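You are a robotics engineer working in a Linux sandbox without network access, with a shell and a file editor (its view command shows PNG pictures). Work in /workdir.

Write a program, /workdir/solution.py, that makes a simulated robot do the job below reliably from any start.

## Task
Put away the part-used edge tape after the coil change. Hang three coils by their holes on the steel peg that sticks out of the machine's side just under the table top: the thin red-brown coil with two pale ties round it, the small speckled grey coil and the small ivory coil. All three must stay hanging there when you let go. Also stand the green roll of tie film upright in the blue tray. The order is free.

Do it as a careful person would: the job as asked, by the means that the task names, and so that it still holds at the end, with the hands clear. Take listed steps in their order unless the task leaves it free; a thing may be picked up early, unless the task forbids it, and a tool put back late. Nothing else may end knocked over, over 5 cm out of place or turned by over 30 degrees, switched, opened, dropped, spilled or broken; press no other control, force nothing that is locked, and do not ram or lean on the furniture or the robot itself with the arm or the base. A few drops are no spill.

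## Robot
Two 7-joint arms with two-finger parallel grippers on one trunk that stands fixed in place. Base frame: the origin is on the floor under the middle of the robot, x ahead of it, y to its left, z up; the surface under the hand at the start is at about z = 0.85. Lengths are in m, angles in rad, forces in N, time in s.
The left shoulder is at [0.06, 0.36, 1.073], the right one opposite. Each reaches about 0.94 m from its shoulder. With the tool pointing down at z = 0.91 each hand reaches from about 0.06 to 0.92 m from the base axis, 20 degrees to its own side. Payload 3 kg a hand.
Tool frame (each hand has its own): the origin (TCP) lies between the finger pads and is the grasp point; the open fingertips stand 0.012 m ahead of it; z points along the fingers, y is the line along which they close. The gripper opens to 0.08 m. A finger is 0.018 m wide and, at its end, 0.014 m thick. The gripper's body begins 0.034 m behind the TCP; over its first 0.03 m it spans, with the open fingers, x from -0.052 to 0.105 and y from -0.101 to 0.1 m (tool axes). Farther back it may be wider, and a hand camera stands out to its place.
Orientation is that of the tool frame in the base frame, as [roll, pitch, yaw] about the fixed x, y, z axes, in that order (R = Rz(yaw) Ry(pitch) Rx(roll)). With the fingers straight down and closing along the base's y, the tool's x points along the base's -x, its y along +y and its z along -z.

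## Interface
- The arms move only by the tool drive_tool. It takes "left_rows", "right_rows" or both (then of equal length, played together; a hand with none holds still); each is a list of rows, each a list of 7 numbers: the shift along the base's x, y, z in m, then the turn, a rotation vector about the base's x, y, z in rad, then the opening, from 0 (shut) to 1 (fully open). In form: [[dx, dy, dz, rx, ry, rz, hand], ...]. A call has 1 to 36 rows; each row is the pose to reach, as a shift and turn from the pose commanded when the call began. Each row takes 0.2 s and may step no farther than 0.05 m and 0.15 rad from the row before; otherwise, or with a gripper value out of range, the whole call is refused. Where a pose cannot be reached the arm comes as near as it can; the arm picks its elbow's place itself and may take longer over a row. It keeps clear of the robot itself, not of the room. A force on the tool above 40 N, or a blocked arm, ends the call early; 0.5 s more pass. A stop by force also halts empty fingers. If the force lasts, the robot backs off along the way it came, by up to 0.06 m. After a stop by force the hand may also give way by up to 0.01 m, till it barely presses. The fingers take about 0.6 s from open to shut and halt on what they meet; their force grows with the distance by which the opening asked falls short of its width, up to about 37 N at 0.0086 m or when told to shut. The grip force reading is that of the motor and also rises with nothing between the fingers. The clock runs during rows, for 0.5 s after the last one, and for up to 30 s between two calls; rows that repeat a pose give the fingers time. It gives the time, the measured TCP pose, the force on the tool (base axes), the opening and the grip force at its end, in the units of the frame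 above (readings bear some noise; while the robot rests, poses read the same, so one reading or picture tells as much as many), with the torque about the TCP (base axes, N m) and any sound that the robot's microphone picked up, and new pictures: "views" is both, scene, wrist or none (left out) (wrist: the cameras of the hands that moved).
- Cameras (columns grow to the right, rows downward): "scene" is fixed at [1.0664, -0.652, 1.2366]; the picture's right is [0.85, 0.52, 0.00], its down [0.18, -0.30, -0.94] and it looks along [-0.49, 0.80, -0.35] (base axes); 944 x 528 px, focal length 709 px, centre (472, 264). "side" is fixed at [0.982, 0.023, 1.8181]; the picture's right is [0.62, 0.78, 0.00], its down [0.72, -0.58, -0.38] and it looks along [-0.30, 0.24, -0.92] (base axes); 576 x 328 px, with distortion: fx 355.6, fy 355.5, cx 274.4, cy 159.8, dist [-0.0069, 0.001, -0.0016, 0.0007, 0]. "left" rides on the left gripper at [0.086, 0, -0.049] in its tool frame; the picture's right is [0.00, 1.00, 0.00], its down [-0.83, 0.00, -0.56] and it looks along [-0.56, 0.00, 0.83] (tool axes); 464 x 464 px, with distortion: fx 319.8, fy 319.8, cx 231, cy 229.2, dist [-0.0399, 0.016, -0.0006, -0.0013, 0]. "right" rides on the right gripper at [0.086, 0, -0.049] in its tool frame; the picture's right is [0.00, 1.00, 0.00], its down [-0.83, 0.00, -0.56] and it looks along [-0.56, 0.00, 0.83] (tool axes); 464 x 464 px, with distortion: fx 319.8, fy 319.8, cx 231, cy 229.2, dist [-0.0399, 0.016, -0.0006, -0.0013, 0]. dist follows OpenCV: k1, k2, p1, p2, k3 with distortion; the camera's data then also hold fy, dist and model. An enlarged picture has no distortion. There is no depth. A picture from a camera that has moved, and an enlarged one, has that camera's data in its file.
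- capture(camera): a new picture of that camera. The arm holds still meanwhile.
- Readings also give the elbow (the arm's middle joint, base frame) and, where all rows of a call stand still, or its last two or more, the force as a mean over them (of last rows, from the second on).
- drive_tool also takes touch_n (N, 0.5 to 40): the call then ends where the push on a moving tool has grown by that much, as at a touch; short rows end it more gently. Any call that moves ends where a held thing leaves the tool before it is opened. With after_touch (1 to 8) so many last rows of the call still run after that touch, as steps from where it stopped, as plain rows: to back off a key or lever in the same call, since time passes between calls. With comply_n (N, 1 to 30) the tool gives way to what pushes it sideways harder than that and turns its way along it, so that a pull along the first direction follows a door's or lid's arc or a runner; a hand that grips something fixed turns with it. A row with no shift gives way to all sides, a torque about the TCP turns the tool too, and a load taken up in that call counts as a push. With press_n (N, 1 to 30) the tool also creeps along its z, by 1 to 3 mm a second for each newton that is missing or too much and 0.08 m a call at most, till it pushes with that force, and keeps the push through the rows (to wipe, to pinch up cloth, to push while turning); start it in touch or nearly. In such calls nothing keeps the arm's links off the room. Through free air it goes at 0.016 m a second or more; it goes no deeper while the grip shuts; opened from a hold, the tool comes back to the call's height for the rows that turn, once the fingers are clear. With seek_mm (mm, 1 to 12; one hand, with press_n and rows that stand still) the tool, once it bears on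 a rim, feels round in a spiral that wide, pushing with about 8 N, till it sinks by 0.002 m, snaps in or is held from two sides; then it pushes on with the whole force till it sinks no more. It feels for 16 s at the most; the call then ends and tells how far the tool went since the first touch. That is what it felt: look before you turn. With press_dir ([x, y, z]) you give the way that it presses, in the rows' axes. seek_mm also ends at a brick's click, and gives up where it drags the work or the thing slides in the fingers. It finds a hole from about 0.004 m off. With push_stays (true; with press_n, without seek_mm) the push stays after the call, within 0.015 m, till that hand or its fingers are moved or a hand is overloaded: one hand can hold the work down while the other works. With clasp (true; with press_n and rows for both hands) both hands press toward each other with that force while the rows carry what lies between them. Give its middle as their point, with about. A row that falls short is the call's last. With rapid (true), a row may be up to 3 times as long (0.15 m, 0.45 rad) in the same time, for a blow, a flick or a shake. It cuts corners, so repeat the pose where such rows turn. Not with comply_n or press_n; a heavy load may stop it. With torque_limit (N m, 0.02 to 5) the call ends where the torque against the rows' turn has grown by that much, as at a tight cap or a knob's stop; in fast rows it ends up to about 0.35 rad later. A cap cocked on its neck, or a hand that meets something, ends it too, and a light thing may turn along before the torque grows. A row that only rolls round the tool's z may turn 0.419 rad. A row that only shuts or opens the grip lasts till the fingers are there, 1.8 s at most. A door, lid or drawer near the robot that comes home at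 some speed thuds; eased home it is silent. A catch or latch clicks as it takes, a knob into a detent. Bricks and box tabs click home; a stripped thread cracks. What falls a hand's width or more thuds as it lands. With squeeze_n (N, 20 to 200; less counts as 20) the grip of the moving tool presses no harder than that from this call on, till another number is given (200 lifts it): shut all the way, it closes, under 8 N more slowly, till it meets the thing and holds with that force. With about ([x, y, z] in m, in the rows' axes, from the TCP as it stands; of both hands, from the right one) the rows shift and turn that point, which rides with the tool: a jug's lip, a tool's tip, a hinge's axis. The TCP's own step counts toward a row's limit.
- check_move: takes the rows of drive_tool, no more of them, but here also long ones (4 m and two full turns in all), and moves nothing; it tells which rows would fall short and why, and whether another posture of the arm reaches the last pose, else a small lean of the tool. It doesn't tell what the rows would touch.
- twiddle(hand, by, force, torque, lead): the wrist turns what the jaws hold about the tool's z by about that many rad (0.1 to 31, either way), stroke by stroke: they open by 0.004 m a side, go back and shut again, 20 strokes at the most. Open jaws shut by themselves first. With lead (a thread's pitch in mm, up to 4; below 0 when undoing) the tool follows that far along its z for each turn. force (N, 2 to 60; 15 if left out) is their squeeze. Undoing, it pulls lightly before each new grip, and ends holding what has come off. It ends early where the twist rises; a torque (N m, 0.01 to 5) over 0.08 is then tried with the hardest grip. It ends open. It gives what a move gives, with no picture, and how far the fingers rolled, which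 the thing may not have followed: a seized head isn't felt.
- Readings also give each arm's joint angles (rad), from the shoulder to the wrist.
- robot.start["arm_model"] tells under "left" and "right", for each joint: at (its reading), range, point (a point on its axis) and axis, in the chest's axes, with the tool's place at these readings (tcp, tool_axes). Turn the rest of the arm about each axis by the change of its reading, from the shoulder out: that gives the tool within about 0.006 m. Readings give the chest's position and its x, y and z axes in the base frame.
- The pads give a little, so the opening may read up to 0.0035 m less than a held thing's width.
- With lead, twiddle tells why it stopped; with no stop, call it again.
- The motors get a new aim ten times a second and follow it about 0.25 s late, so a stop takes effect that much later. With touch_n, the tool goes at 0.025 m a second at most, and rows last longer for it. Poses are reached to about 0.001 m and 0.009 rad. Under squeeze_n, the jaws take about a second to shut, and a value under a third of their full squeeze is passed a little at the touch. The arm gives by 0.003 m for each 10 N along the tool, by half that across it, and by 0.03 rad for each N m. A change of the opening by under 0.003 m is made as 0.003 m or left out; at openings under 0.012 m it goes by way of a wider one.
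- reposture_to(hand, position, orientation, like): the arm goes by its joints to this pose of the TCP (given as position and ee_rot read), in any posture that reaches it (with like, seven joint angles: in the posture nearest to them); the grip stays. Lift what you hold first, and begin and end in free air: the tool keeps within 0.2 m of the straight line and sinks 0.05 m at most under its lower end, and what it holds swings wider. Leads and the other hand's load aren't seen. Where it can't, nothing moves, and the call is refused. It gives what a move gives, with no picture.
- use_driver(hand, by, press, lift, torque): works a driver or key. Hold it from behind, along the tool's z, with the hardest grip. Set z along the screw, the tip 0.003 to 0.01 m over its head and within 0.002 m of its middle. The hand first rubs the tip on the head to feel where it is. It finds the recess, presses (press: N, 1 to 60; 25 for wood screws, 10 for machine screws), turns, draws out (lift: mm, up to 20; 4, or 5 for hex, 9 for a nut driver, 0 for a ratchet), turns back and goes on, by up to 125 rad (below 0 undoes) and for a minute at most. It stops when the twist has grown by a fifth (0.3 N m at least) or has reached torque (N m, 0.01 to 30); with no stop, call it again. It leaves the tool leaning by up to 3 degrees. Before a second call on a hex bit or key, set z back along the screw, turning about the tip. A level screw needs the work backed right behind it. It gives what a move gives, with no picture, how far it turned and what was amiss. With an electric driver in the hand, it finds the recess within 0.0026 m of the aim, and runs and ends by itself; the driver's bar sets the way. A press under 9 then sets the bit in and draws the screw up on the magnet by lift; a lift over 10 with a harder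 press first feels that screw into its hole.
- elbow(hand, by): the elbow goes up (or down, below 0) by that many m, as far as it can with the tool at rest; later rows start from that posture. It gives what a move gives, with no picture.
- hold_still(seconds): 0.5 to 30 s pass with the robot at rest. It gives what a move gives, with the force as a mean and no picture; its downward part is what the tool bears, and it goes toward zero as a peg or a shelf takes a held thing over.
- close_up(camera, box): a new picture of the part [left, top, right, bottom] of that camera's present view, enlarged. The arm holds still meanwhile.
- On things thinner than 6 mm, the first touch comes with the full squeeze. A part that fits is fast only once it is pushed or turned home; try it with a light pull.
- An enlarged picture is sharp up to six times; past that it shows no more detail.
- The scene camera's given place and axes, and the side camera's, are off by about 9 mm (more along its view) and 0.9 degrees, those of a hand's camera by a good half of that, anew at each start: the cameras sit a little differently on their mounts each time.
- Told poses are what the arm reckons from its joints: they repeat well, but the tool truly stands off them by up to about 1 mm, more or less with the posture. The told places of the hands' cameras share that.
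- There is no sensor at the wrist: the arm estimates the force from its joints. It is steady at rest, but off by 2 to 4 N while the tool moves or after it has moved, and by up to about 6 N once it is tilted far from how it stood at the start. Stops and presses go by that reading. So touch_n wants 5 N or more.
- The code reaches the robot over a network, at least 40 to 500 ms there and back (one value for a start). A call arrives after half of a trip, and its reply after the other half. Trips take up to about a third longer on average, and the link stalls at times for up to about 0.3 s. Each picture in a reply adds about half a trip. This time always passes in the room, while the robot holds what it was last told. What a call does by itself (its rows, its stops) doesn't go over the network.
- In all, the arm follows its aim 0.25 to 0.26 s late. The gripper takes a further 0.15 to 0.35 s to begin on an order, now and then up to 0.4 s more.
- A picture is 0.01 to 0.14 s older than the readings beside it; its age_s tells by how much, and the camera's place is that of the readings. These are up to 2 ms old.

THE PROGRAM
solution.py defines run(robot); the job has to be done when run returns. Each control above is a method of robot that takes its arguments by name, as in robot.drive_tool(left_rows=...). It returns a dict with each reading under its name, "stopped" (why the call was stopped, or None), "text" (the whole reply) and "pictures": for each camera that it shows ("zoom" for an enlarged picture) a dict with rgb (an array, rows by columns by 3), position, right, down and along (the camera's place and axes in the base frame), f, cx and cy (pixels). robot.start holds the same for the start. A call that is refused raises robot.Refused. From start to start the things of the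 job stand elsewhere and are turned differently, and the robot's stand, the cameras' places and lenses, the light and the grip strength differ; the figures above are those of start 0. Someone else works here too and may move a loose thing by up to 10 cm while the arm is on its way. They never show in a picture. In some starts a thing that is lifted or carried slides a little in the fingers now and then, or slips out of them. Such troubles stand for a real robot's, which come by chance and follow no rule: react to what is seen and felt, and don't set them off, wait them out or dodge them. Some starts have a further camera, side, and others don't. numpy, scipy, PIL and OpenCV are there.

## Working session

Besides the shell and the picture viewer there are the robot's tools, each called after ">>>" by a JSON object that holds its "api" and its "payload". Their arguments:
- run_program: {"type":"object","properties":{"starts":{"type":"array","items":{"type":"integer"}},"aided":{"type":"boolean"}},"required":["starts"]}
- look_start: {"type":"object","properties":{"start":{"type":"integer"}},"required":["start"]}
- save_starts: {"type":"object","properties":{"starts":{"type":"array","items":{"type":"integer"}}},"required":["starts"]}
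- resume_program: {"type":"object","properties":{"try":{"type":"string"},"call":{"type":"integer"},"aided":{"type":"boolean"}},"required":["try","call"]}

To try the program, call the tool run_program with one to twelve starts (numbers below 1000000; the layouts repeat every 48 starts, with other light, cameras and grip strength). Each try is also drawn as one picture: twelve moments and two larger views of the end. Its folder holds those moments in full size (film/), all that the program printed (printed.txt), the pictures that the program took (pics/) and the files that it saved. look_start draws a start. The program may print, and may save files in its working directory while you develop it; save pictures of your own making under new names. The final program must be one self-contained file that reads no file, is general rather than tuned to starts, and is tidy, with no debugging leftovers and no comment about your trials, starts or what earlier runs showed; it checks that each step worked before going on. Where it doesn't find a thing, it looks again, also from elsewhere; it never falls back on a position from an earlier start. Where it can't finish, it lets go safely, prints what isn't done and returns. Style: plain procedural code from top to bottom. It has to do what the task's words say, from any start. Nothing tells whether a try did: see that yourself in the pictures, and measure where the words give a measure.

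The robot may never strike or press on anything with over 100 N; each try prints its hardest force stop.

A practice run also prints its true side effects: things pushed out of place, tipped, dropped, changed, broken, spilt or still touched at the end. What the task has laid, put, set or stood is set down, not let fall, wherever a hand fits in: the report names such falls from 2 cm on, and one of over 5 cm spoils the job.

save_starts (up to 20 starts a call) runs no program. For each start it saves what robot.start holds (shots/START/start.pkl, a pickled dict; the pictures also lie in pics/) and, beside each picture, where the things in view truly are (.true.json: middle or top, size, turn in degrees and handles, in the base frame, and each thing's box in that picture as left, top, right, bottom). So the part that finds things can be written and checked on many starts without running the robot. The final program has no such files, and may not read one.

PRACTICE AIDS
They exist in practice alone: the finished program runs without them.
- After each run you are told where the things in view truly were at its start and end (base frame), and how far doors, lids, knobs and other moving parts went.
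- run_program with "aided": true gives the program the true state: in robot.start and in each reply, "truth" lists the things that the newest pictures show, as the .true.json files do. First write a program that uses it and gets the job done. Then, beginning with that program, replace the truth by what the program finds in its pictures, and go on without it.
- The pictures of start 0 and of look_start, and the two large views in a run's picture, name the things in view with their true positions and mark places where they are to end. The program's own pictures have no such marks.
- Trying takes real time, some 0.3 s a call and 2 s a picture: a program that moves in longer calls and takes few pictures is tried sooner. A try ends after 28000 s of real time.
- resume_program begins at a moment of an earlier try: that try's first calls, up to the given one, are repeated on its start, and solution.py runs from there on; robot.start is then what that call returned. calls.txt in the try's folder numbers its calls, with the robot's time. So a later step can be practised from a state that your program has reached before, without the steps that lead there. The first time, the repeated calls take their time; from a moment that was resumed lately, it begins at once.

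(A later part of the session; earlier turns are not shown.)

```bash
cd /workdir; cat > dev/p_head.py <<'E'
"""Hang three tape coils on the machine's peg and stand the green film roll in the blue tray."""
import cv2
import numpy as np
from scipy import ndimage, optimize
from scipy.spatial.transform import Rotation

UP = np.array([0.0, 0.0, 1.0])
TABLE = 0.85
COILS = {
    "red": dict(outer=0.128, inner=0.100, height=0.022, grasp=0.014),
    "grey": dict(outer=0.095, inner=0.076, height=0.018, grasp=0.014),
    "ivory": dict(outer=0.085, inner=0.068, height=0.032, grasp=0.019),
}
ROLL_RADIUS, ROLL_HEIGHT = 0.03, 0.072
TRAY_HALF, TRAY_RIM, TRAY_FLOOR = np.array([0.085, 0.06]), 0.045, 0.005
JAR_RADIUS, JAR_HEIGHT = 0.043, 0.131
PARK = {"left": (0.30, 0.60, 1.15), "right": (0.38, -0.42, 1.15)}

readings = {}
aim = {}
opening = {}
arms = {}
world = {}


class Setback(Exception):
    """A step did not work out."""

E
cat > dev/p_motion.py <<'E'

# ---------------------------------------------------------------- geometry

def unit(a):
    return np.asarray(a, float) / np.linalg.norm(a)


def level(a):
    return np.array([a[0], a[1], 0.0])


def at_height(p, z):
    return np.array([p[0], p[1], z])


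def turn(axis, angle):
    x, y, z = axis
    k = np.array([[0, -z, y], [z, 0, -x], [-y, x, 0]])
    return np.eye(3) + np.sin(angle) * k + (1 - np.cos(angle)) * k @ k


def rotvec(matrix):
    return Rotation.from_matrix(matrix).as_rotvec()


def tool_axes(closing, pointing):
    """The tool's axes as columns, from the line of closing and the way the fingers point."""
    z = unit(pointing)
    y = unit(closing - z * (z @ closing))
    return np.column_stack([np.cross(y, z), y, z])


# ---------------------------------------------------------------- the arms' kinematics

def read_arm(start, hand):
    model, chest = start["arm_model"][hand], np.array(start["chest position"])
    left, _, right = np.linalg.svd(np.array(model["tool_axes"]).T)
    low, high = np.array(model["range"]).T
    return dict(at=np.array(model["at"]), low=low, high=high, points=np.array(model["point"]) + chest,
                axes=[unit(a) for a in model["axis"]], tcp=np.array(model["tcp"]) + chest, tool=left @ right)


def forward(hand, q):
    """The tool's place and axes, and the joints' points and axes, at these joint angles."""
    arm, rot, shift = arms[hand], np.eye(3), np.zeros(3)
    points, axes = np.zeros((7, 3)), np.zeros((7, 3))
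    for i in range(7):
        points[i], axes[i] = rot @ arm["points"][i] + shift, rot @ arm["axes"][i]
        rot = rot @ turn(arm["axes"][i], q[i] - arm["at"][i])
        shift = points[i] - rot @ arm["points"][i]
    return rot @ arm["tcp"] + shift, rot @ arm["tool"], points, axes


def inverse(hand, p, axes, like):
    """Joint angles near `like` that put the tool at this pose, clear of their ends; else None."""
    low, high = arms[hand]["low"] + 0.08, arms[hand]["high"] - 0.08
    low[3] = 0.55
    q = np.clip(like, low, high)
    for _ in range(60):
        now, rot, points, joint_axes = forward(hand, q)
        error = np.r_[p - now, 0.3 * rotvec(axes @ rot.T)]
        if np.linalg.norm(error) < 5e-4:
            return q
        jacobian = np.vstack([np.cross(joint_axes, now - points).T, 0.3 * joint_axes.T])
        step = jacobian.T @ np.linalg.solve(jacobian @ jacobian.T + 2e-4 * np.eye(6), error)
        q = np.clip(q + step * min(1.0, 0.3 / np.abs(step).max()), low, high)
    return None


def shoulder(hand):
    return arms[hand]["points"][0]


def outward(hand, p):
    return unit(level(p - shoulder(hand)))


def posture(hand, p, axes):
    """Joint angles for a pose with the fingers pointing down or forward and down, elbow up."""
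    out = outward(hand, p)
    sign = arms[hand]["axes"][0][2]
    pitch = np.arctan2(axes[:, 2] @ out, -axes[2, 2])
    yaw = np.arctan2(-axes[:, 1] @ out, axes[:, 1] @ np.cross(UP, out))
    wrist = (-sign * yaw + 3.9) % (2 * np.pi) - 3.9
    return inverse(hand, p, axes, [sign * np.arctan2(out[1], out[0]), 0.4, 0, 1.7, 0, 1.0 - pitch, wrist])


# ---------------------------------------------------------------- moving

def note(reply):
    readings.update(reply)
    return reply


def pose(hand):
    return (np.array(readings[hand + "_position"]),
            Rotation.from_euler("xyz", readings[hand + "_ee_rot"]).as_matrix())


def joints(hand):
    return np.array(readings[hand + "_joint angles"])


def width(hand):
    return readings[hand + "_grip_width"]


def follow(robot, hand, path, **options):
    """Drive through a list of poses; True if the tool came to the last one unhindered."""
    for first in range(0, len(path), 36):
        part = path[first:first + 36]
        p0, axes0 = aim[hand]
        rows = [np.r_[p - p0, rotvec(axes @ axes0.T), opening[hand]].tolist() for p, axes in part]
        reply = note(robot.drive_tool(**{hand + "_rows": rows}, **options))
        trace(hand, part[-1], reply)  #DEV
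        if reply["stopped"] or np.linalg.norm(pose(hand)[0] - part[-1][0]) > 0.005:
            aim[hand] = pose(hand)
            return False
        aim[hand] = part[-1]
    return True


def eased(steps):
    """Fractions of a way that begins and ends gently, in steps of 1 / `steps` at the most."""
    n = max(1, int(np.ceil(1.5 * steps)))
    s = np.arange(1, n + 1) / n
    return s * s * (3 - 2 * s)


def line(start, end, step):
    (p0, axes0), (p1, axes1) = start, end
    swing = rotvec(axes1 @ axes0.T)
    steps = max(np.linalg.norm(p1 - p0) / step, np.linalg.norm(swing) / 0.13)
    return [(p0 + s * (p1 - p0), Rotation.from_rotvec(s * swing).as_matrix() @ axes0) for s in eased(steps)]


def move(robot, hand, p, axes=None, step=0.04, **options):
    """Go straight to a pose; True if the tool got there unhindered."""
    goal = (np.array(p, float), aim[hand][1] if axes is None else axes)
    return follow(robot, hand, line(aim[hand], goal, step), **options)


def feel(robot, hand, p, axes=None, force=7):
    """Go straight to a pose, slowly and only as far as the first touch; True if there was none."""
    return move(robot, hand, p, axes, step=0.007, touch_n=force)


def travel(robot, hand, p, axes, q=None):
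    """Take the arm by its joints to a pose in free air."""
    p = np.array(p, float)
    q = posture(hand, p, axes) if q is None else q
    if q is None:
        raise Setback("the %s hand can't reach a place it needs" % hand)
    try:
        reply = note(robot.reposture_to(hand=hand, position=p.tolist(), like=q.tolist(),
                                        orientation=Rotation.from_matrix(axes).as_euler("xyz").tolist()))
    except robot.Refused as why:
        raise Setback("the %s arm found no way: %s" % (hand, why))
    trace(hand, (p, axes), reply)  #DEV
    if reply["stopped"] or np.linalg.norm(pose(hand)[0] - p) > 0.005:
        aim[hand] = pose(hand)
        raise Setback("the %s arm was stopped on its way" % hand)
    aim[hand] = (p, axes)


def set_fingers(robot, hand, gap, **options):
    opening[hand] = float(np.clip(gap / 0.08, 0, 1))
    follow(robot, hand, [aim[hand]], **options)


def rise(robot, hand, z):
    p = aim[hand][0]
    if p[2] < z - 0.002:
        back = max(0.0, np.linalg.norm(level(p - shoulder(hand))) - 0.74)
        move(robot, hand, at_height(p, z) - min(back, 0.04) * outward(hand, p))


def park(robot, hand):
    if np.linalg.norm(aim[hand][0] - PARK[hand]) > 0.01:
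        rise(robot, hand, TABLE + 0.2)
        travel(robot, hand, PARK[hand], tool_axes(np.array([0.0, 1.0, 0.0]), -UP))

E
cat > dev/p_trace.py <<'E'

def trace(hand, goal, reply):
    p, R = pose(hand)
    f = lambda a, n=3: ' '.join('%.*f' % (n, x) for x in a)
    print('  %s t%.0f p %s e %.1f/%.3f q %s F %s w %.4f %s' % (hand[0], readings['t'], f(p), 1000 * np.linalg.norm(p - goal[0]),
          np.linalg.norm(rotvec(R @ goal[1].T)), f(joints(hand), 2), f(readings[hand + '_wrist_force'], 0), width(hand),
          (reply['stopped'] or '')[:150]), [l[:150] for l in reply['text'].split('\n') if 'sound' in l or 'reach' in l or 'heard' in l] or '')

E
cat > dev/p_truth.py <<'E'

import json
NAMES = {'red': 'red-brown tape coil', 'grey': 'small grey tape coil', 'ivory': 'small ivory tape coil', 'roll': 'green tie film roll', 'tray': 'offcut tray', 'peg': 'coil peg'}
TR = {}
LOG = []
def picture(robot, hand, tag=''):
    r = robot.capture(camera=hand)
    for t in r.get('truth', []): TR[t['name']] = t
    pic = r['pictures'][hand]
    LOG.append(dict(tag=tag, hand=hand, pic=pic, truth=r.get('truth'), pose=pose(hand), width=width(hand), known=dict(TR)))
    return pic
def dump():
    import pickle
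    pickle.dump(LOG, open('log.pkl', 'wb'))
def tc(name):
    t = TR[NAMES[name]]
    return np.array(t.get('centre', t.get('top')))
def held_report(robot, hand, name, tag):
    picture(robot, hand, tag + ' ' + name)
    p, R = pose(hand)
    print('HELD', tag, name, np.round(1000 * R.T @ (tc(name) - p), 0), 'tilt', TR[NAMES[name]]['tilt'], 'yaw', TR[NAMES[name]]['yaw'])

E
cat > dev/p_job0.py <<'E'

def survey(robot):
    for t in robot.start['truth']: TR[t['name']] = t
    flat = tool_axes(np.array([0.0, 1.0, 0.0]), -UP)
    for hand, p in (('right', (0.40, -0.10, 1.30)), ('left', (0.40, 0.36, 1.30))):
        move(robot, hand, p, flat)
        picture(robot, hand, 'survey')
    u = unit([1, 1, 0]); P = tc('peg')
    world['in'] = u; world['side'] = np.cross(UP, u); world['peg'] = P
    for n in COILS: world[n] = tc(n)
    world['hung'] = []


def peg_views(robot):
    u, v, P = world['in'], world['side'], world['peg']
    stud = P - 0.055 * u + 0.02 * UP
    for yaw, pitch in ((0, 0.0), (0.8, 0.0), (-0.8, 0.0)):
        d = turn(UP, yaw) @ u
        axes = tool_axes(np.cross(UP, d), -UP * np.cos(pitch) + d * np.sin(pitch))
        along = axes @ np.array([-0.56, 0, 0.83])
        p = stud + 0.02 * u - 0.22 * along - axes @ np.array([0.086, 0, -0.049])
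        travel(robot, 'right', p, axes) if yaw == 0 else move(robot, 'right', p, axes)
        picture(robot, 'right', 'peg')


def coil_grasp(hand, name, centre):
    coil = COILS[name]
    middle = (coil["outer"] + coil["inner"]) / 2
    best = None
    for angle in (0, 0.3, -0.3, 0.6, -0.6, 0.9, -0.9):
        out = turn(UP, angle) @ outward(hand, centre)
        axes = tool_axes(out if hand == "left" else -out, -UP)
        p = at_height(centre - middle * out, TABLE + coil["grasp"])
        q = posture(hand, p + 0.05 * UP, axes)
        if q is None or q[3] < 0.8:
            continue
        finger = p - 0.04 * out
        room = min([0.02] + [np.linalg.norm(level(finger - world[n])) - COILS[n]["outer"] for n in COILS if n != name and n not in world['hung']])
        score = room - 0.003 * abs(angle)
        if best is None or score > best[0]:
            best = (score, p, axes)
    return best and best[1:]


def pick_coil(robot, hand, name):
    coil = COILS[name]
    wall = coil['outer'] - coil['inner']
    for attempt in range(5):
        g = coil_grasp(hand, name, world[name])
        if g is None:
            return False
        p, axes = g
        rise(robot, hand, TABLE + 0.2)
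        travel(robot, hand, at_height(p, TABLE + 0.2) - 0.04 * outward(hand, p) + 0.04 * axes[:, 0], axes)
        picture(robot, hand, 'hover ' + name)
        world[name] = tc(name)
        g = coil_grasp(hand, name, world[name])
        if g is None:
            return False
        p, axes = g
        opening[hand] = (wall + 0.036) / 0.08
        move(robot, hand, at_height(p, TABLE + coil['height'] + 0.035), axes)
        picture(robot, hand, 'low ' + name)
        if np.linalg.norm(tc(name) - world[name]) > 0.004:
            print('MOVED', name, world[name], tc(name)); world[name] = tc(name)
            continue
        if not feel(robot, hand, p) and pose(hand)[0][2] > p[2] + 0.004:
            print('BLOCKED'); continue
        set_fingers(robot, hand, 0, squeeze_n=200)
        if abs(width(hand) - wall) > 0.004:
            print('MISSED'); set_fingers(robot, hand, wall + 0.036); continue
        held_report(robot, hand, name, 'gripped')
        return True
    raise Setback('no grip')


def carry(robot, hand, path, name, **kw):
    ok = follow(robot, hand, path, **kw)
    if width(hand) < 0.008 or not ok:
        print('LOST', name, readings['text'][-600:])
        picture(robot, hand, 'lost ' + name); r = robot.capture(camera='scene')
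        robot.hold_still(seconds=2); r = robot.capture(camera='side')
        for t in r['truth']: TR[t['name']] = t
        print(TR[NAMES[name]])
        world[name] = tc(name)
        set_fingers(robot, hand, 0.08)
        raise Setback('lost')


def stage(robot, name):
    park(robot, 'right')
    coil = COILS[name]; u, v, P = world['in'], world['side'], world['peg']
    middle = (coil["outer"] + coil["inner"]) / 2
    best = None
    for du in (0.0, 0.03, 0.06):
        for dv in np.arange(-0.1, 0.25, 0.025):
            c = at_height(P + (0.07 + coil['outer'] + du) * u + dv * v, TABLE)
            far = max(np.linalg.norm(level(c - shoulder(h))) - middle for h in arms)
            room = min([0.03] + [np.linalg.norm(level(c - world[n])) - COILS[n]["outer"] - coil['outer'] for n in COILS if n != name and n not in world['hung']])
            if room > 0.01 and (best is None or far < best[0]): best = (far, c)
    print('STAGE', name, best)
    if not pick_coil(robot, 'left', name): raise Setback('out of reach')
    p, axes = aim['left']; c = best[1]; out = outward('left', c)
    end = at_height(c - middle * out, p[2]); axes1 = tool_axes(out, -UP)
    a, b = (p + 0.06 * UP, axes), (end + 0.06 * UP, axes1)
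    carry(robot, 'left', line(aim['left'], a, 0.02), name)
    carry(robot, 'left', line(a, b, 0.03), name)
    held_report(robot, 'left', name, 'staged')
    feel(robot, 'left', end - 0.002 * UP, force=6)
    set_fingers(robot, 'left', coil['outer'] - coil['inner'] + 0.03)
    rise(robot, 'left', TABLE + 0.2)
    world[name] = c
    park(robot, 'left')


def hang(robot, name):
    coil = COILS[name]; u, v, P = world['in'], world['side'], world['peg']; hand = 'right'
    middle = (coil["outer"] + coil["inner"]) / 2
    a = turn(v, np.radians(5)) @ u
    axes = tool_axes(-v, a); up = axes[:, 0]
    def tcp(far_face, above): return P + (far_face - coil['grasp']) * a + (above - coil['inner']) * up - middle * v
    far = 0.058 - 0.006 - sum(COILS[n]['height'] + 0.007 for n in world['hung'])
    p, ax = aim[hand]
    lift = (at_height(p, TABLE + 0.1), ax)
    carry(robot, hand, line(aim[hand], lift, 0.02), name)
    top = (at_height(P - 0.17 * u - 0.05 * v, TABLE + 0.15), tool_axes(-u, -UP))
    carry(robot, hand, line(lift, top, 0.04), name)
    held_report(robot, hand, name, 'top')
    q0 = joints(hand)
    pre = tcp(-0.12, 0.034)
    q1 = inverse(hand, pre, axes, [-0.55, 1.2, 0.5, 2.15, 2.05, 1.2, -0.35])
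    carry(robot, hand, [forward(hand, q0 + s * (q1 - q0))[:2] for s in eased(22)], name)
    move(robot, hand, pre, axes)
    held_report(robot, hand, name, 'pre')
    past = -0.048 + coil['height'] + 0.006
    move(robot, hand, tcp(-0.075, 0.034), step=0.02)
    ok = [feel(robot, hand, tcp(past, 0.034)), feel(robot, hand, tcp(past, 0.01)), feel(robot, hand, tcp(far, 0.01)), feel(robot, hand, tcp(far, -0.012), force=6)]
    print('THREAD', ok, 'stop above', (pose(hand)[0] - tcp(far, 0)) @ up)
    held_report(robot, hand, name, 'down')
    set_fingers(robot, hand, coil['outer'] - coil['inner'] + 0.03)
    move(robot, hand, tcp(-0.12, 0), step=0.02)
    world['hung'].append(name)
    opening[hand] = 1.0
    move(robot, hand, P - 0.2 * u - 0.04 * v + 0.0 * UP)
    picture(robot, hand, 'front ' + name)
    travel(robot, hand, at_height(P - 0.1 * u - 0.1 * v, TABLE + 0.12), top[1])
    picture(robot, hand, 'above ' + name)
    for n in world['hung']: print('HUNG', n, np.round([(tc(n) - P) @ u, (tc(n) - P) @ v, tc(n)[2]], 3), TR[NAMES[n]]['tilt'], TR[NAMES[n]]['yaw'])


def roll(robot):
    hand = 'left'; park(robot, 'right'); opening[hand] = 1.0
    u, v, P = world['in'], world['side'], world['peg']
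    jar = P + 0.693 * u + 0.31 * v
    travel(robot, hand, (0.6, 0.42, 1.2), tool_axes(np.array([0, 1., 0]), -UP)); set_fingers(robot, hand, 0.08)
    picture(robot, hand, 'far')
    for attempt in range(6):
        c = tc('roll'); world['roll'] = c
        if TR[NAMES['roll']]['tilt'] > 10: print('ROLL LIES'); return
        if np.linalg.norm(level(c - tc('tray'))) < 0.03: return
        g = at_height(c, TABLE + 0.057); best = None
        for b in np.radians([0, 15, 25, 35, 45, 55]):
            for yaw in np.arange(-1.2, 1.3, 0.2):
                d = turn(UP, yaw) @ outward(hand, c); z = np.sin(b) * d - np.cos(b) * UP
                axes = tool_axes(np.cross(d, UP) * (1 if b > 0 else -1), z)
                pts = np.array([[x, y, zz] for x in (-0.025, 0.025) for y in np.linspace(-0.1, 0.1, 9) for zz in (-0.034, -0.07, -0.1)] + [[0.105, 0, -0.04], [0.08, 0, -0.034], [-0.052, 0, -0.034]]) @ axes.T + g
                room = np.maximum(np.linalg.norm((pts - jar)[:, :2], axis=1) - JAR_RADIUS, pts[:, 2] - TABLE - JAR_HEIGHT).min()
                score = min(room, 0.025) - 0.01 * b - 0.002 * abs(yaw)
                if (best is None or score > best[0]) and posture(hand, g + 0.003 * d, axes) is not None:
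                    best = (score, axes, b, yaw, room)
        _, axes, b, yaw, room = best; print('ROLL GRASP', np.degrees(b), yaw, room)
        z = axes[:, 2]
        travel(robot, hand, g - 0.16 * z + 0.04 * UP, axes)
        picture(robot, hand, 'hover roll')
        move(robot, hand, g - 0.07 * z)
        picture(robot, hand, 'low roll')
        if np.linalg.norm(tc('roll') - c) > 0.004:
            print('MOVED roll'); move(robot, hand, g - 0.16 * z + 0.04 * UP); continue
        feel(robot, hand, g)
        set_fingers(robot, hand, 0, squeeze_n=25)
        held_report(robot, hand, 'roll', 'gripped')
        try:
            direct = b < np.radians(30)
            end = at_height(tc('tray'), g[2] + TRAY_FLOOR) if direct else at_height(P + 0.3 * u + 0.12 * v, g[2])
            swing = np.arctan2(np.cross(outward(hand, g), outward(hand, end))[2], outward(hand, g) @ outward(hand, end))
            A = (g + 0.07 * UP - 0.015 * outward(hand, g), axes); B = (at_height(end, g[2] + 0.07), turn(UP, swing) @ axes)
            carry(robot, hand, line(aim[hand], A, 0.02), 'roll')
            carry(robot, hand, line(A, B, 0.03), 'roll')
            held_report(robot, hand, 'roll', 'over')
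            move(robot, hand, end + 0.02 * UP, step=0.02)
            feel(robot, hand, end - 0.004 * UP, force=6)
            set_fingers(robot, hand, 0.08)
            move(robot, hand, aim[hand][0] - 0.06 * B[1][:, 2] + 0.03 * UP, step=0.02)
        except Setback as why:
            print('SETBACK', why)
        rise(robot, hand, TABLE + 0.22)
        picture(robot, hand, 'after roll'); robot.capture(camera='scene')


def run(robot):
    note(robot.start)
    for hand in PARK:
        arms[hand], aim[hand], opening[hand] = read_arm(robot.start, hand), pose(hand), 1.0
    try:
        survey(robot)
        peg_views(robot)
        for attempt in range(6):
            left = [n for n in COILS if n not in world['hung']]
            if not left: break
            name = min(left, key=lambda n: np.linalg.norm(level(world[n] - shoulder('right'))) - COILS[n]['outer'])
            print('COIL', name)
            try:
                park(robot, 'left')
                if not pick_coil(robot, 'right', name):
                    stage(robot, name)
                    if not pick_coil(robot, 'right', name): continue
                hang(robot, name)
            except Setback as why:
                print('SETBACK', why)
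                if world[name][2] < 0.8: break
        roll(robot)
        park(robot, 'left')
    finally:
        dump()
E
cat dev/p_head.py dev/p_motion.py dev/p_trace.py dev/p_truth.py dev/p_job0.py > solution.py; python3 -c "import solution"
```

```text
(no output)
```

>>> {"api": "run_program", "payload": {"starts": [1], "aided": true}}

```text
start 1: the program crashed; ended at 41 s after 23 calls; force stops 0; side effects: coil brown is still touched; picture: runs/007_start1/film.png
truly, at the start (base frame, m): red-brown tape coil middle [0.552, 0.028, 0.861], turned -135.0 degrees; coil peg top [0.578, -0.271, 0.757], turned -45.0 degrees; small grey tape coil middle [0.702, -0.191, 0.859], turned 141.0 degrees; small ivory tape coil middle [0.841, 0.094, 0.866], turned 157.0 degrees; green tie film roll middle [0.93, 0.336, 0.886], turned -7.0 degrees; offcut tray top [0.717, 0.334, 0.854], turned 62.0 degrees; blue offcut tray middle [0.717, 0.334, 0.872], turned 62.0 degrees; tape offcut middle [0.705, 0.341, 0.854], turned 62.0 degrees; tape offcut middle [0.749, 0.314, 0.854], turned 62.0 degrees; tape offcut middle [0.732, 0.336, 0.854], turned 62.0 degrees; tape offcut middle [0.688, 0.363, 0.854], turned 62.0 degrees; lid middle [0.848, 0.439, 0.974], turned 135.0 degrees; glue pellet jar middle [0.848, 0.439, 0.914], turned 135.0 degrees
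truly, at the end (base frame, m): red-brown tape coil middle [0.566, -0.342, 0.994], turned -124.0 degrees; coil peg top [0.578, -0.271, 0.757], turned -45.0 degrees; small grey tape coil middle [0.702, -0.191, 0.859], turned 141.0 degrees; small ivory tape coil middle [0.841, 0.094, 0.866], turned 157.0 degrees; green tie film roll middle [0.93, 0.336, 0.886], turned -7.0 degrees; offcut tray top [0.717, 0.334, 0.854], turned 62.0 degrees
  r t3 p 0.400 -0.100 1.300 e 0.5/0.002 q 0.33 -0.39 0.25 1.87 0.09 1.65 0.57 F -0 -1 0 w 0.0799  
  l t6 p 0.400 0.360 1.300 e 0.4/0.001 q 0.05 -0.63 -0.03 2.07 -0.02 1.70 0.02 F -2 -0 -2 w 0.0799  
  r t10 p 0.527 -0.323 0.910 e 0.8/0.004 q 0.16 0.04 -0.08 2.50 0.01 0.61 -0.72 F -0 -1 -0 w 0.0799  
  r t13 p 0.553 -0.333 0.910 e 0.5/0.003 q 0.11 0.10 -0.05 2.42 0.01 0.62 -1.54 F -1 -1 -0 w 0.0799  
  r t18 p 0.516 -0.295 0.911 e 0.4/0.003 q 0.20 0.02 -0.06 2.52 0.00 0.60 0.16 F -0 -1 -1 w 0.0799  
COIL red
  l t21 p 0.299 0.600 1.149 e 0.9/0.002 q -0.76 -0.70 -0.02 2.51 -0.01 1.33 -0.77 F -0 0 0 w 0.0799  
  r t23 p 0.516 -0.295 1.051 e 0.9/0.001 q 0.14 -0.24 0.00 2.39 0.00 0.99 0.16 F 1 -1 -2 w 0.0799  
  r t26 p 0.456 -0.098 1.050 e 0.8/0.003 q 0.53 -0.19 0.05 2.34 0.01 0.99 -1.67 F -1 0 2 w 0.0799  
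  r t29 p 0.463 -0.043 0.907 e 0.5/0.002 q 0.56 0.15 0.11 2.35 -0.03 0.64 -1.55 F 0 -1 0 w 0.0640  
  r t32 p 0.462 -0.043 0.864 e 0.3/0.001 q 0.62 0.25 0.05 2.36 -0.02 0.54 -1.55 F 0 -1 -0 w 0.0640  
  r t34 p 0.462 -0.043 0.864 e 0.3/0.006 q 0.62 0.25 0.05 2.36 -0.02 0.54 -1.55 F -0 -2 0 w 0.0289  
HELD gripped red [  -1. -112.    3.] tilt 0 yaw -135.0
  r t36 p 0.462 -0.043 0.950 e 0.4/0.007 q 0.60 0.07 0.07 2.33 -0.01 0.75 -1.56 F 2 -1 -6 w 0.0281  
  r t40 p 0.493 -0.427 1.000 e 0.6/0.006 q 0.23 -0.25 -0.38 2.52 -0.12 0.85 -2.41 F 1 -0 -6 w 0.0281  
HELD top red [  -9. -111.    5.] tilt 3 yaw -124.0
Traceback (most recent call last):
  File "solution.py", line 457, in run
    hang(robot, name)
    ~~~~^^^^^^^^^^^^^
  File "solution.py", line 372, in hang
    carry(robot, hand, [forward(hand, q0 + s * (q1 - q0))[:2] for s in eased(22)], name)
    ~~~~~^^^^^^^^^^^^^^^^^^^^^^^^^^^^^^^^^^^^^^^^^^^^^^^^^^^^^^^^^^^^^^^^^^^^^^^^^^^^^^^
  File "solution.py", line 318, in carry
    ok = follow(robot, hand, path, **kw)
  File "solution.py", line 142, in follow
    reply = note(robot.drive_tool(**{hand + "_rows": rows}, **options))
                 ~~~~~~~~~~~~~~~~^^^^^^^^^^^^^^^^^^^^^^^^^^^^^^^^^^^^^
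Refused: row 9 steps farther than a row can; nothing moved
```

```bash
cd /workdir; python3 - <<'E'
import re
s=open('dev/p_motion.py').read()
s=s.replace('''def move(robot, hand, p''','''def joint_line(hand, q0, q1):
    """The tool's poses while all joints go evenly from one posture to another."""
    poses = [forward(hand, q0 + s * (q1 - q0))[:2] for s in np.linspace(0, 1, 21)]
    steps = max(max(np.linalg.norm(p1 - p0) / 0.035, np.linalg.norm(rotvec(axes1 @ axes0.T)) / 0.125)
                for (p0, axes0), (p1, axes1) in zip(poses, poses[1:]))
    return [forward(hand, q0 + s * (q1 - q0))[:2] for s in eased(20 * steps)]


def move(robot, hand, p''',1)
open('dev/p_motion.py','w').write(s)
s=open('dev/p_job0.py').read()
s=s.replace("[forward(hand, q0 + s * (q1 - q0))[:2] for s in eased(22)]","joint_line(hand, q0, q1)")
open('dev/p_job0.py','w').write(s)
E
cat dev/p_head.py dev/p_motion.py dev/p_trace.py dev/p_truth.py dev/p_job0.py > solution.py
```

```text
(no output)
```

>>> {"api": "run_program", "payload": {"starts": [1,7], "aided": true}}

```text
start 1: the program ran to its end; ended at 302 s after 152 calls; force stops 0; side effects: none; picture: runs/008_start1/film.png
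truly, at the start (base frame, m): red-brown tape coil middle [0.552, 0.028, 0.861], turned -135.0 degrees; coil peg top [0.578, -0.271, 0.757], turned -45.0 degrees; small grey tape coil middle [0.702, -0.191, 0.859], turned 141.0 degrees; small ivory tape coil middle [0.841, 0.094, 0.866], turned 157.0 degrees; green tie film roll middle [0.93, 0.336, 0.886], turned -7.0 degrees; offcut tray top [0.717, 0.334, 0.854], turned 62.0 degrees; blue offcut tray middle [0.717, 0.334, 0.872], turned 62.0 degrees; tape offcut middle [0.705, 0.341, 0.854], turned 62.0 degrees; tape offcut middle [0.749, 0.314, 0.854], turned 62.0 degrees; tape offcut middle [0.732, 0.336, 0.854], turned 62.0 degrees; tape offcut middle [0.688, 0.363, 0.854], turned 62.0 degrees; lid middle [0.848, 0.439, 0.974], turned 135.0 degrees; glue pellet jar middle [0.848, 0.439, 0.914], turned 135.0 degrees
truly, at the end (base frame, m): red-brown tape coil middle [0.596, -0.252, 0.657], turned -44.0 degrees; coil peg top [0.578, -0.271, 0.757], turned -45.0 degrees; small grey tape coil middle [0.583, -0.265, 0.681], turned -52.0 degrees; small ivory tape coil middle [0.561, -0.287, 0.693], turned -73.0 degrees; green tie film roll middle [0.717, 0.335, 0.891], turned -8.0 degrees; offcut tray top [0.717, 0.334, 0.854], turned 62.0 degrees
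truly, parts that move: edge cleaner spray bottle trigger turns from 0 (shut) to 20 (open) degrees: -0 at the start, -0 to -0 on the way, -0 at the end
56 F -4 0 -0 w 0.0594  
HELD gripped roll [-17.   0.  12.] tilt 0 yaw -8.0
  l t256 p 0.915 0.336 0.977 e 0.2/0.003 q 0.37 1.04 -0.41 0.97 -0.70 0.89 -1.57 F -2 -1 -2 w 0.0594  
  l t260 p 0.705 0.026 0.977 e 0.3/0.005 q 0.95 0.57 -0.41 1.72 -1.06 0.75 -1.21 F -1 -0 -1 w 0.0594  
HELD over roll [-17.  -0.  12.] tilt 0 yaw -34.0
  l t262 p 0.705 0.026 0.927 e 0.4/0.003 q 0.97 0.67 -0.44 1.71 -1.07 0.70 -1.13 F -3 0 -1 w 0.0594  
  l t265 p 0.706 0.026 0.907 e 4.3/0.002 q 0.97 0.71 -0.44 1.70 -1.08 0.68 -1.10 F -1 -0 0 w 0.0594 stopped in row 6 (left hand): the force on the tool changed by as much as was asked; the commanded pose now lies on the row's line, as far along as th 
  l t266 p 0.706 0.026 0.907 e 0.0/0.000 q 0.97 0.71 -0.44 1.70 -1.08 0.68 -1.10 F -1 -0 1 w 0.0799  
  l t268 p 0.663 0.001 0.971 e 0.7/0.001 q 1.04 0.53 -0.41 1.79 -1.06 0.80 -1.15 F -2 -2 -0 w 0.0799  
  l t270 p 0.663 0.002 1.070 e 0.5/0.003 q 1.04 0.39 -0.39 1.76 -1.01 0.91 -1.31 F -0 -1 -0 w 0.0799  
ROLL GRASP 0.0 -2.220446049250313e-16 0.29123148478276367
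  l t274 p 0.705 0.026 1.107 e 0.6/0.005 q 0.48 0.60 0.00 1.11 -0.00 1.43 0.01 F -2 2 1 w 0.0799  
  l t276 p 0.705 0.026 0.977 e 0.2/0.004 q 0.47 0.65 0.01 1.37 -0.01 1.13 0.01 F -3 0 1 w 0.0799  
  l t281 p 0.705 0.026 0.907 e 0.3/0.004 q 0.47 0.73 0.01 1.42 -0.01 0.99 0.01 F -2 1 3 w 0.0799  
  l t283 p 0.705 0.026 0.907 e 0.4/0.006 q 0.47 0.73 0.01 1.42 -0.01 1.00 0.01 F -2 1 3 w 0.0591  
HELD gripped roll [-1.  1. 21.] tilt 0 yaw -33.0
  l t285 p 0.692 0.033 0.977 e 0.5/0.004 q 0.47 0.59 0.01 1.46 -0.01 1.09 0.01 F -1 -1 -0 w 0.0591  
  l t289 p 0.717 0.334 0.977 e 0.5/0.004 q 0.17 0.42 -0.15 1.74 0.07 0.98 -0.05 F -2 -1 -0 w 0.0591  
HELD over roll [ 0.  0. 21.] tilt 0 yaw -8.0
  l t291 p 0.717 0.334 0.932 e 0.2/0.004 q 0.16 0.48 -0.14 1.77 0.08 0.90 -0.05 F -4 -0 -0 w 0.0591  
  l t293 p 0.717 0.334 0.912 e 4.0/0.004 q 0.16 0.51 -0.13 1.78 0.09 0.86 -0.06 F -2 0 1 w 0.0591 stopped in row 6 (left hand): the force on the tool changed by as much as was asked; the commanded pose now lies on the row's line, as far along as th 
  l t295 p 0.717 0.334 0.912 e 0.2/0.000 q 0.16 0.51 -0.13 1.78 0.09 0.86 -0.06 F -2 0 2 w 0.0799  
  l t297 p 0.717 0.334 1.002 e 0.5/0.002 q 0.16 0.39 -0.14 1.72 0.06 1.04 -0.04 F -1 -1 1 w 0.0799  
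  l t298 p 0.717 0.334 1.071 e 1.0/0.002 q 0.16 0.34 -0.14 1.62 0.05 1.19 -0.04 F -1 0 1 w 0.0799  
  l t302 p 0.299 0.601 1.150 e 0.9/0.002 q -0.76 -0.70 -0.02 2.51 -0.01 1.33 -0.77 F -2 -0 0 w 0.0799

start 7: the program ran to its end; ended at 288 s after 145 calls; force stops 0; side effects: none; picture: runs/008_start7/film.png
truly, at the start (base frame, m): red-brown tape coil middle [0.563, 0.366, 0.861], turned 54.0 degrees; coil peg top [0.613, 0.047, 0.757], turned -45.0 degrees; small grey tape coil middle [0.821, 0.138, 0.859], turned 145.0 degrees; small ivory tape coil middle [0.891, 0.396, 0.866], turned -135.0 degrees; green tie film roll middle [0.823, 0.665, 0.886], turned -49.0 degrees; offcut tray top [0.703, 0.61, 0.854], turned -46.0 degrees
truly, at the end (base frame, m): red-brown tape coil middle [0.636, 0.071, 0.656], turned 135.0 degrees; coil peg top [0.613, 0.047, 0.757], turned -45.0 degrees; small grey tape coil middle [0.618, 0.052, 0.681], turned -67.0 degrees; small ivory tape coil middle [0.595, 0.031, 0.693], turned -46.0 degrees; green tie film roll middle [0.703, 0.61, 0.891], turned -50.0 degrees; offcut tray top [0.703, 0.61, 0.854], turned -46.0 degrees
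truly, parts that move: edge cleaner spray bottle trigger turns from 0 (shut) to 20 (open) degrees: -0 at the start, -0 to -0 on the way, -0 at the end
n ivory [ -4. -75.   2.] tilt 85 yaw -46.0
  r t237 p 0.648 -0.026 0.697 e 0.8/0.008 q 0.05 1.12 0.35 1.82 2.57 1.13 -0.14 F -2 -3 3 w 0.0473  
  r t239 p 0.565 -0.110 0.701 e 0.6/0.009 q -0.09 1.00 0.30 2.19 2.47 1.34 -0.21 F -1 -1 2 w 0.0473  
  r t241 p 0.499 -0.124 0.757 e 1.0/0.011 q -0.17 0.80 0.35 2.48 2.49 1.41 -0.26 F -0 -3 1 w 0.0800  
  r t246 p 0.613 -0.094 0.971 e 0.5/0.005 q 0.40 0.30 0.05 1.94 -0.02 0.90 -1.90 F -0 -0 -2 w 0.0800  
HUNG red [0.033 0.001 0.656] 85 135.0
HUNG grey [ 0.007 -0.     0.681] 85 -67.0
HUNG ivory [-0.024  0.001  0.693] 85 -46.0
  r t247 p 0.613 -0.095 1.050 e 0.7/0.004 q 0.39 0.21 0.06 1.85 -0.01 1.08 -1.90 F 0 0 -2 w 0.0800  
  r t251 p 0.380 -0.420 1.150 e 0.3/0.003 q -0.18 -0.75 -0.00 2.54 -0.00 1.35 -0.18 F 0 1 -0 w 0.0800  
  l t253 p 0.601 0.419 1.199 e 1.7/0.003 q -0.14 -0.06 0.03 1.81 0.00 1.39 -0.11 F -0 1 -0 w 0.0475  
  l t255 p 0.600 0.420 1.200 e 0.3/0.003 q -0.14 -0.07 0.03 1.81 0.00 1.39 -0.11 F 0 0 -1 w 0.0796  
ROLL GRASP 25.0 -0.20000000000000018 0.02501055250802009
  l t261 p 0.756 0.653 1.092 e 0.5/0.003 q -0.48 0.43 0.08 1.57 0.10 0.72 -3.43 F -1 -1 1 w 0.0796  
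  l t263 p 0.794 0.659 0.971 e 1.0/0.003 q -0.47 0.68 0.09 1.49 0.07 0.55 -3.42 F -0 0 1 w 0.0796  
  l t268 p 0.823 0.664 0.907 e 0.5/0.003 q -0.46 0.87 0.09 1.32 0.05 0.53 -3.41 F -1 -0 2 w 0.0796  
  l t270 p 0.823 0.665 0.907 e 0.5/0.003 q -0.46 0.87 0.09 1.32 0.05 0.53 -3.41 F -1 -0 2 w 0.0601  
HELD gripped roll [-9. -0. 19.] tilt 0 yaw -49.0
  l t272 p 0.809 0.659 0.977 e 0.4/0.003 q -0.45 0.72 0.08 1.40 0.07 0.60 -3.41 F 0 0 -2 w 0.0601  
  l t274 p 0.703 0.609 0.977 e 0.7/0.006 q -0.50 0.37 0.13 1.97 0.10 0.38 -3.44 F -0 0 -2 w 0.0601  
HELD over roll [-9. -1. 19.] tilt 0 yaw -50.0
  l t276 p 0.703 0.610 0.933 e 0.9/0.005 q -0.55 0.46 0.18 1.98 0.04 0.28 -3.41 F -1 1 -2 w 0.0601  
  l t278 p 0.703 0.610 0.912 e 4.4/0.005 q -0.58 0.50 0.21 1.98 -0.02 0.25 -3.37 F -2 0 -2 w 0.0601 stopped in row 6 (left hand): the force on the tool changed by as much as was asked; the commanded pose now lies on the row's line, as far along as th 
  l t279 p 0.703 0.610 0.913 e 0.4/0.000 q -0.58 0.50 0.21 1.98 -0.02 0.25 -3.37 F -1 0 -0 w 0.0800  
  l t281 p 0.679 0.606 0.997 e 0.5/0.000 q -0.66 0.29 0.28 2.06 0.04 0.38 -3.40 F -0 0 -1 w 0.0800  
  l t282 p 0.678 0.606 1.070 e 0.6/0.001 q -0.68 0.18 0.30 2.00 0.07 0.55 -3.41 F 0 -1 -1 w 0.0800  
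  l t288 p 0.299 0.600 1.151 e 1.0/0.003 q -0.76 -0.71 -0.02 2.51 -0.01 1.33 -0.78 F -1 -1 -0 w 0.0800
```

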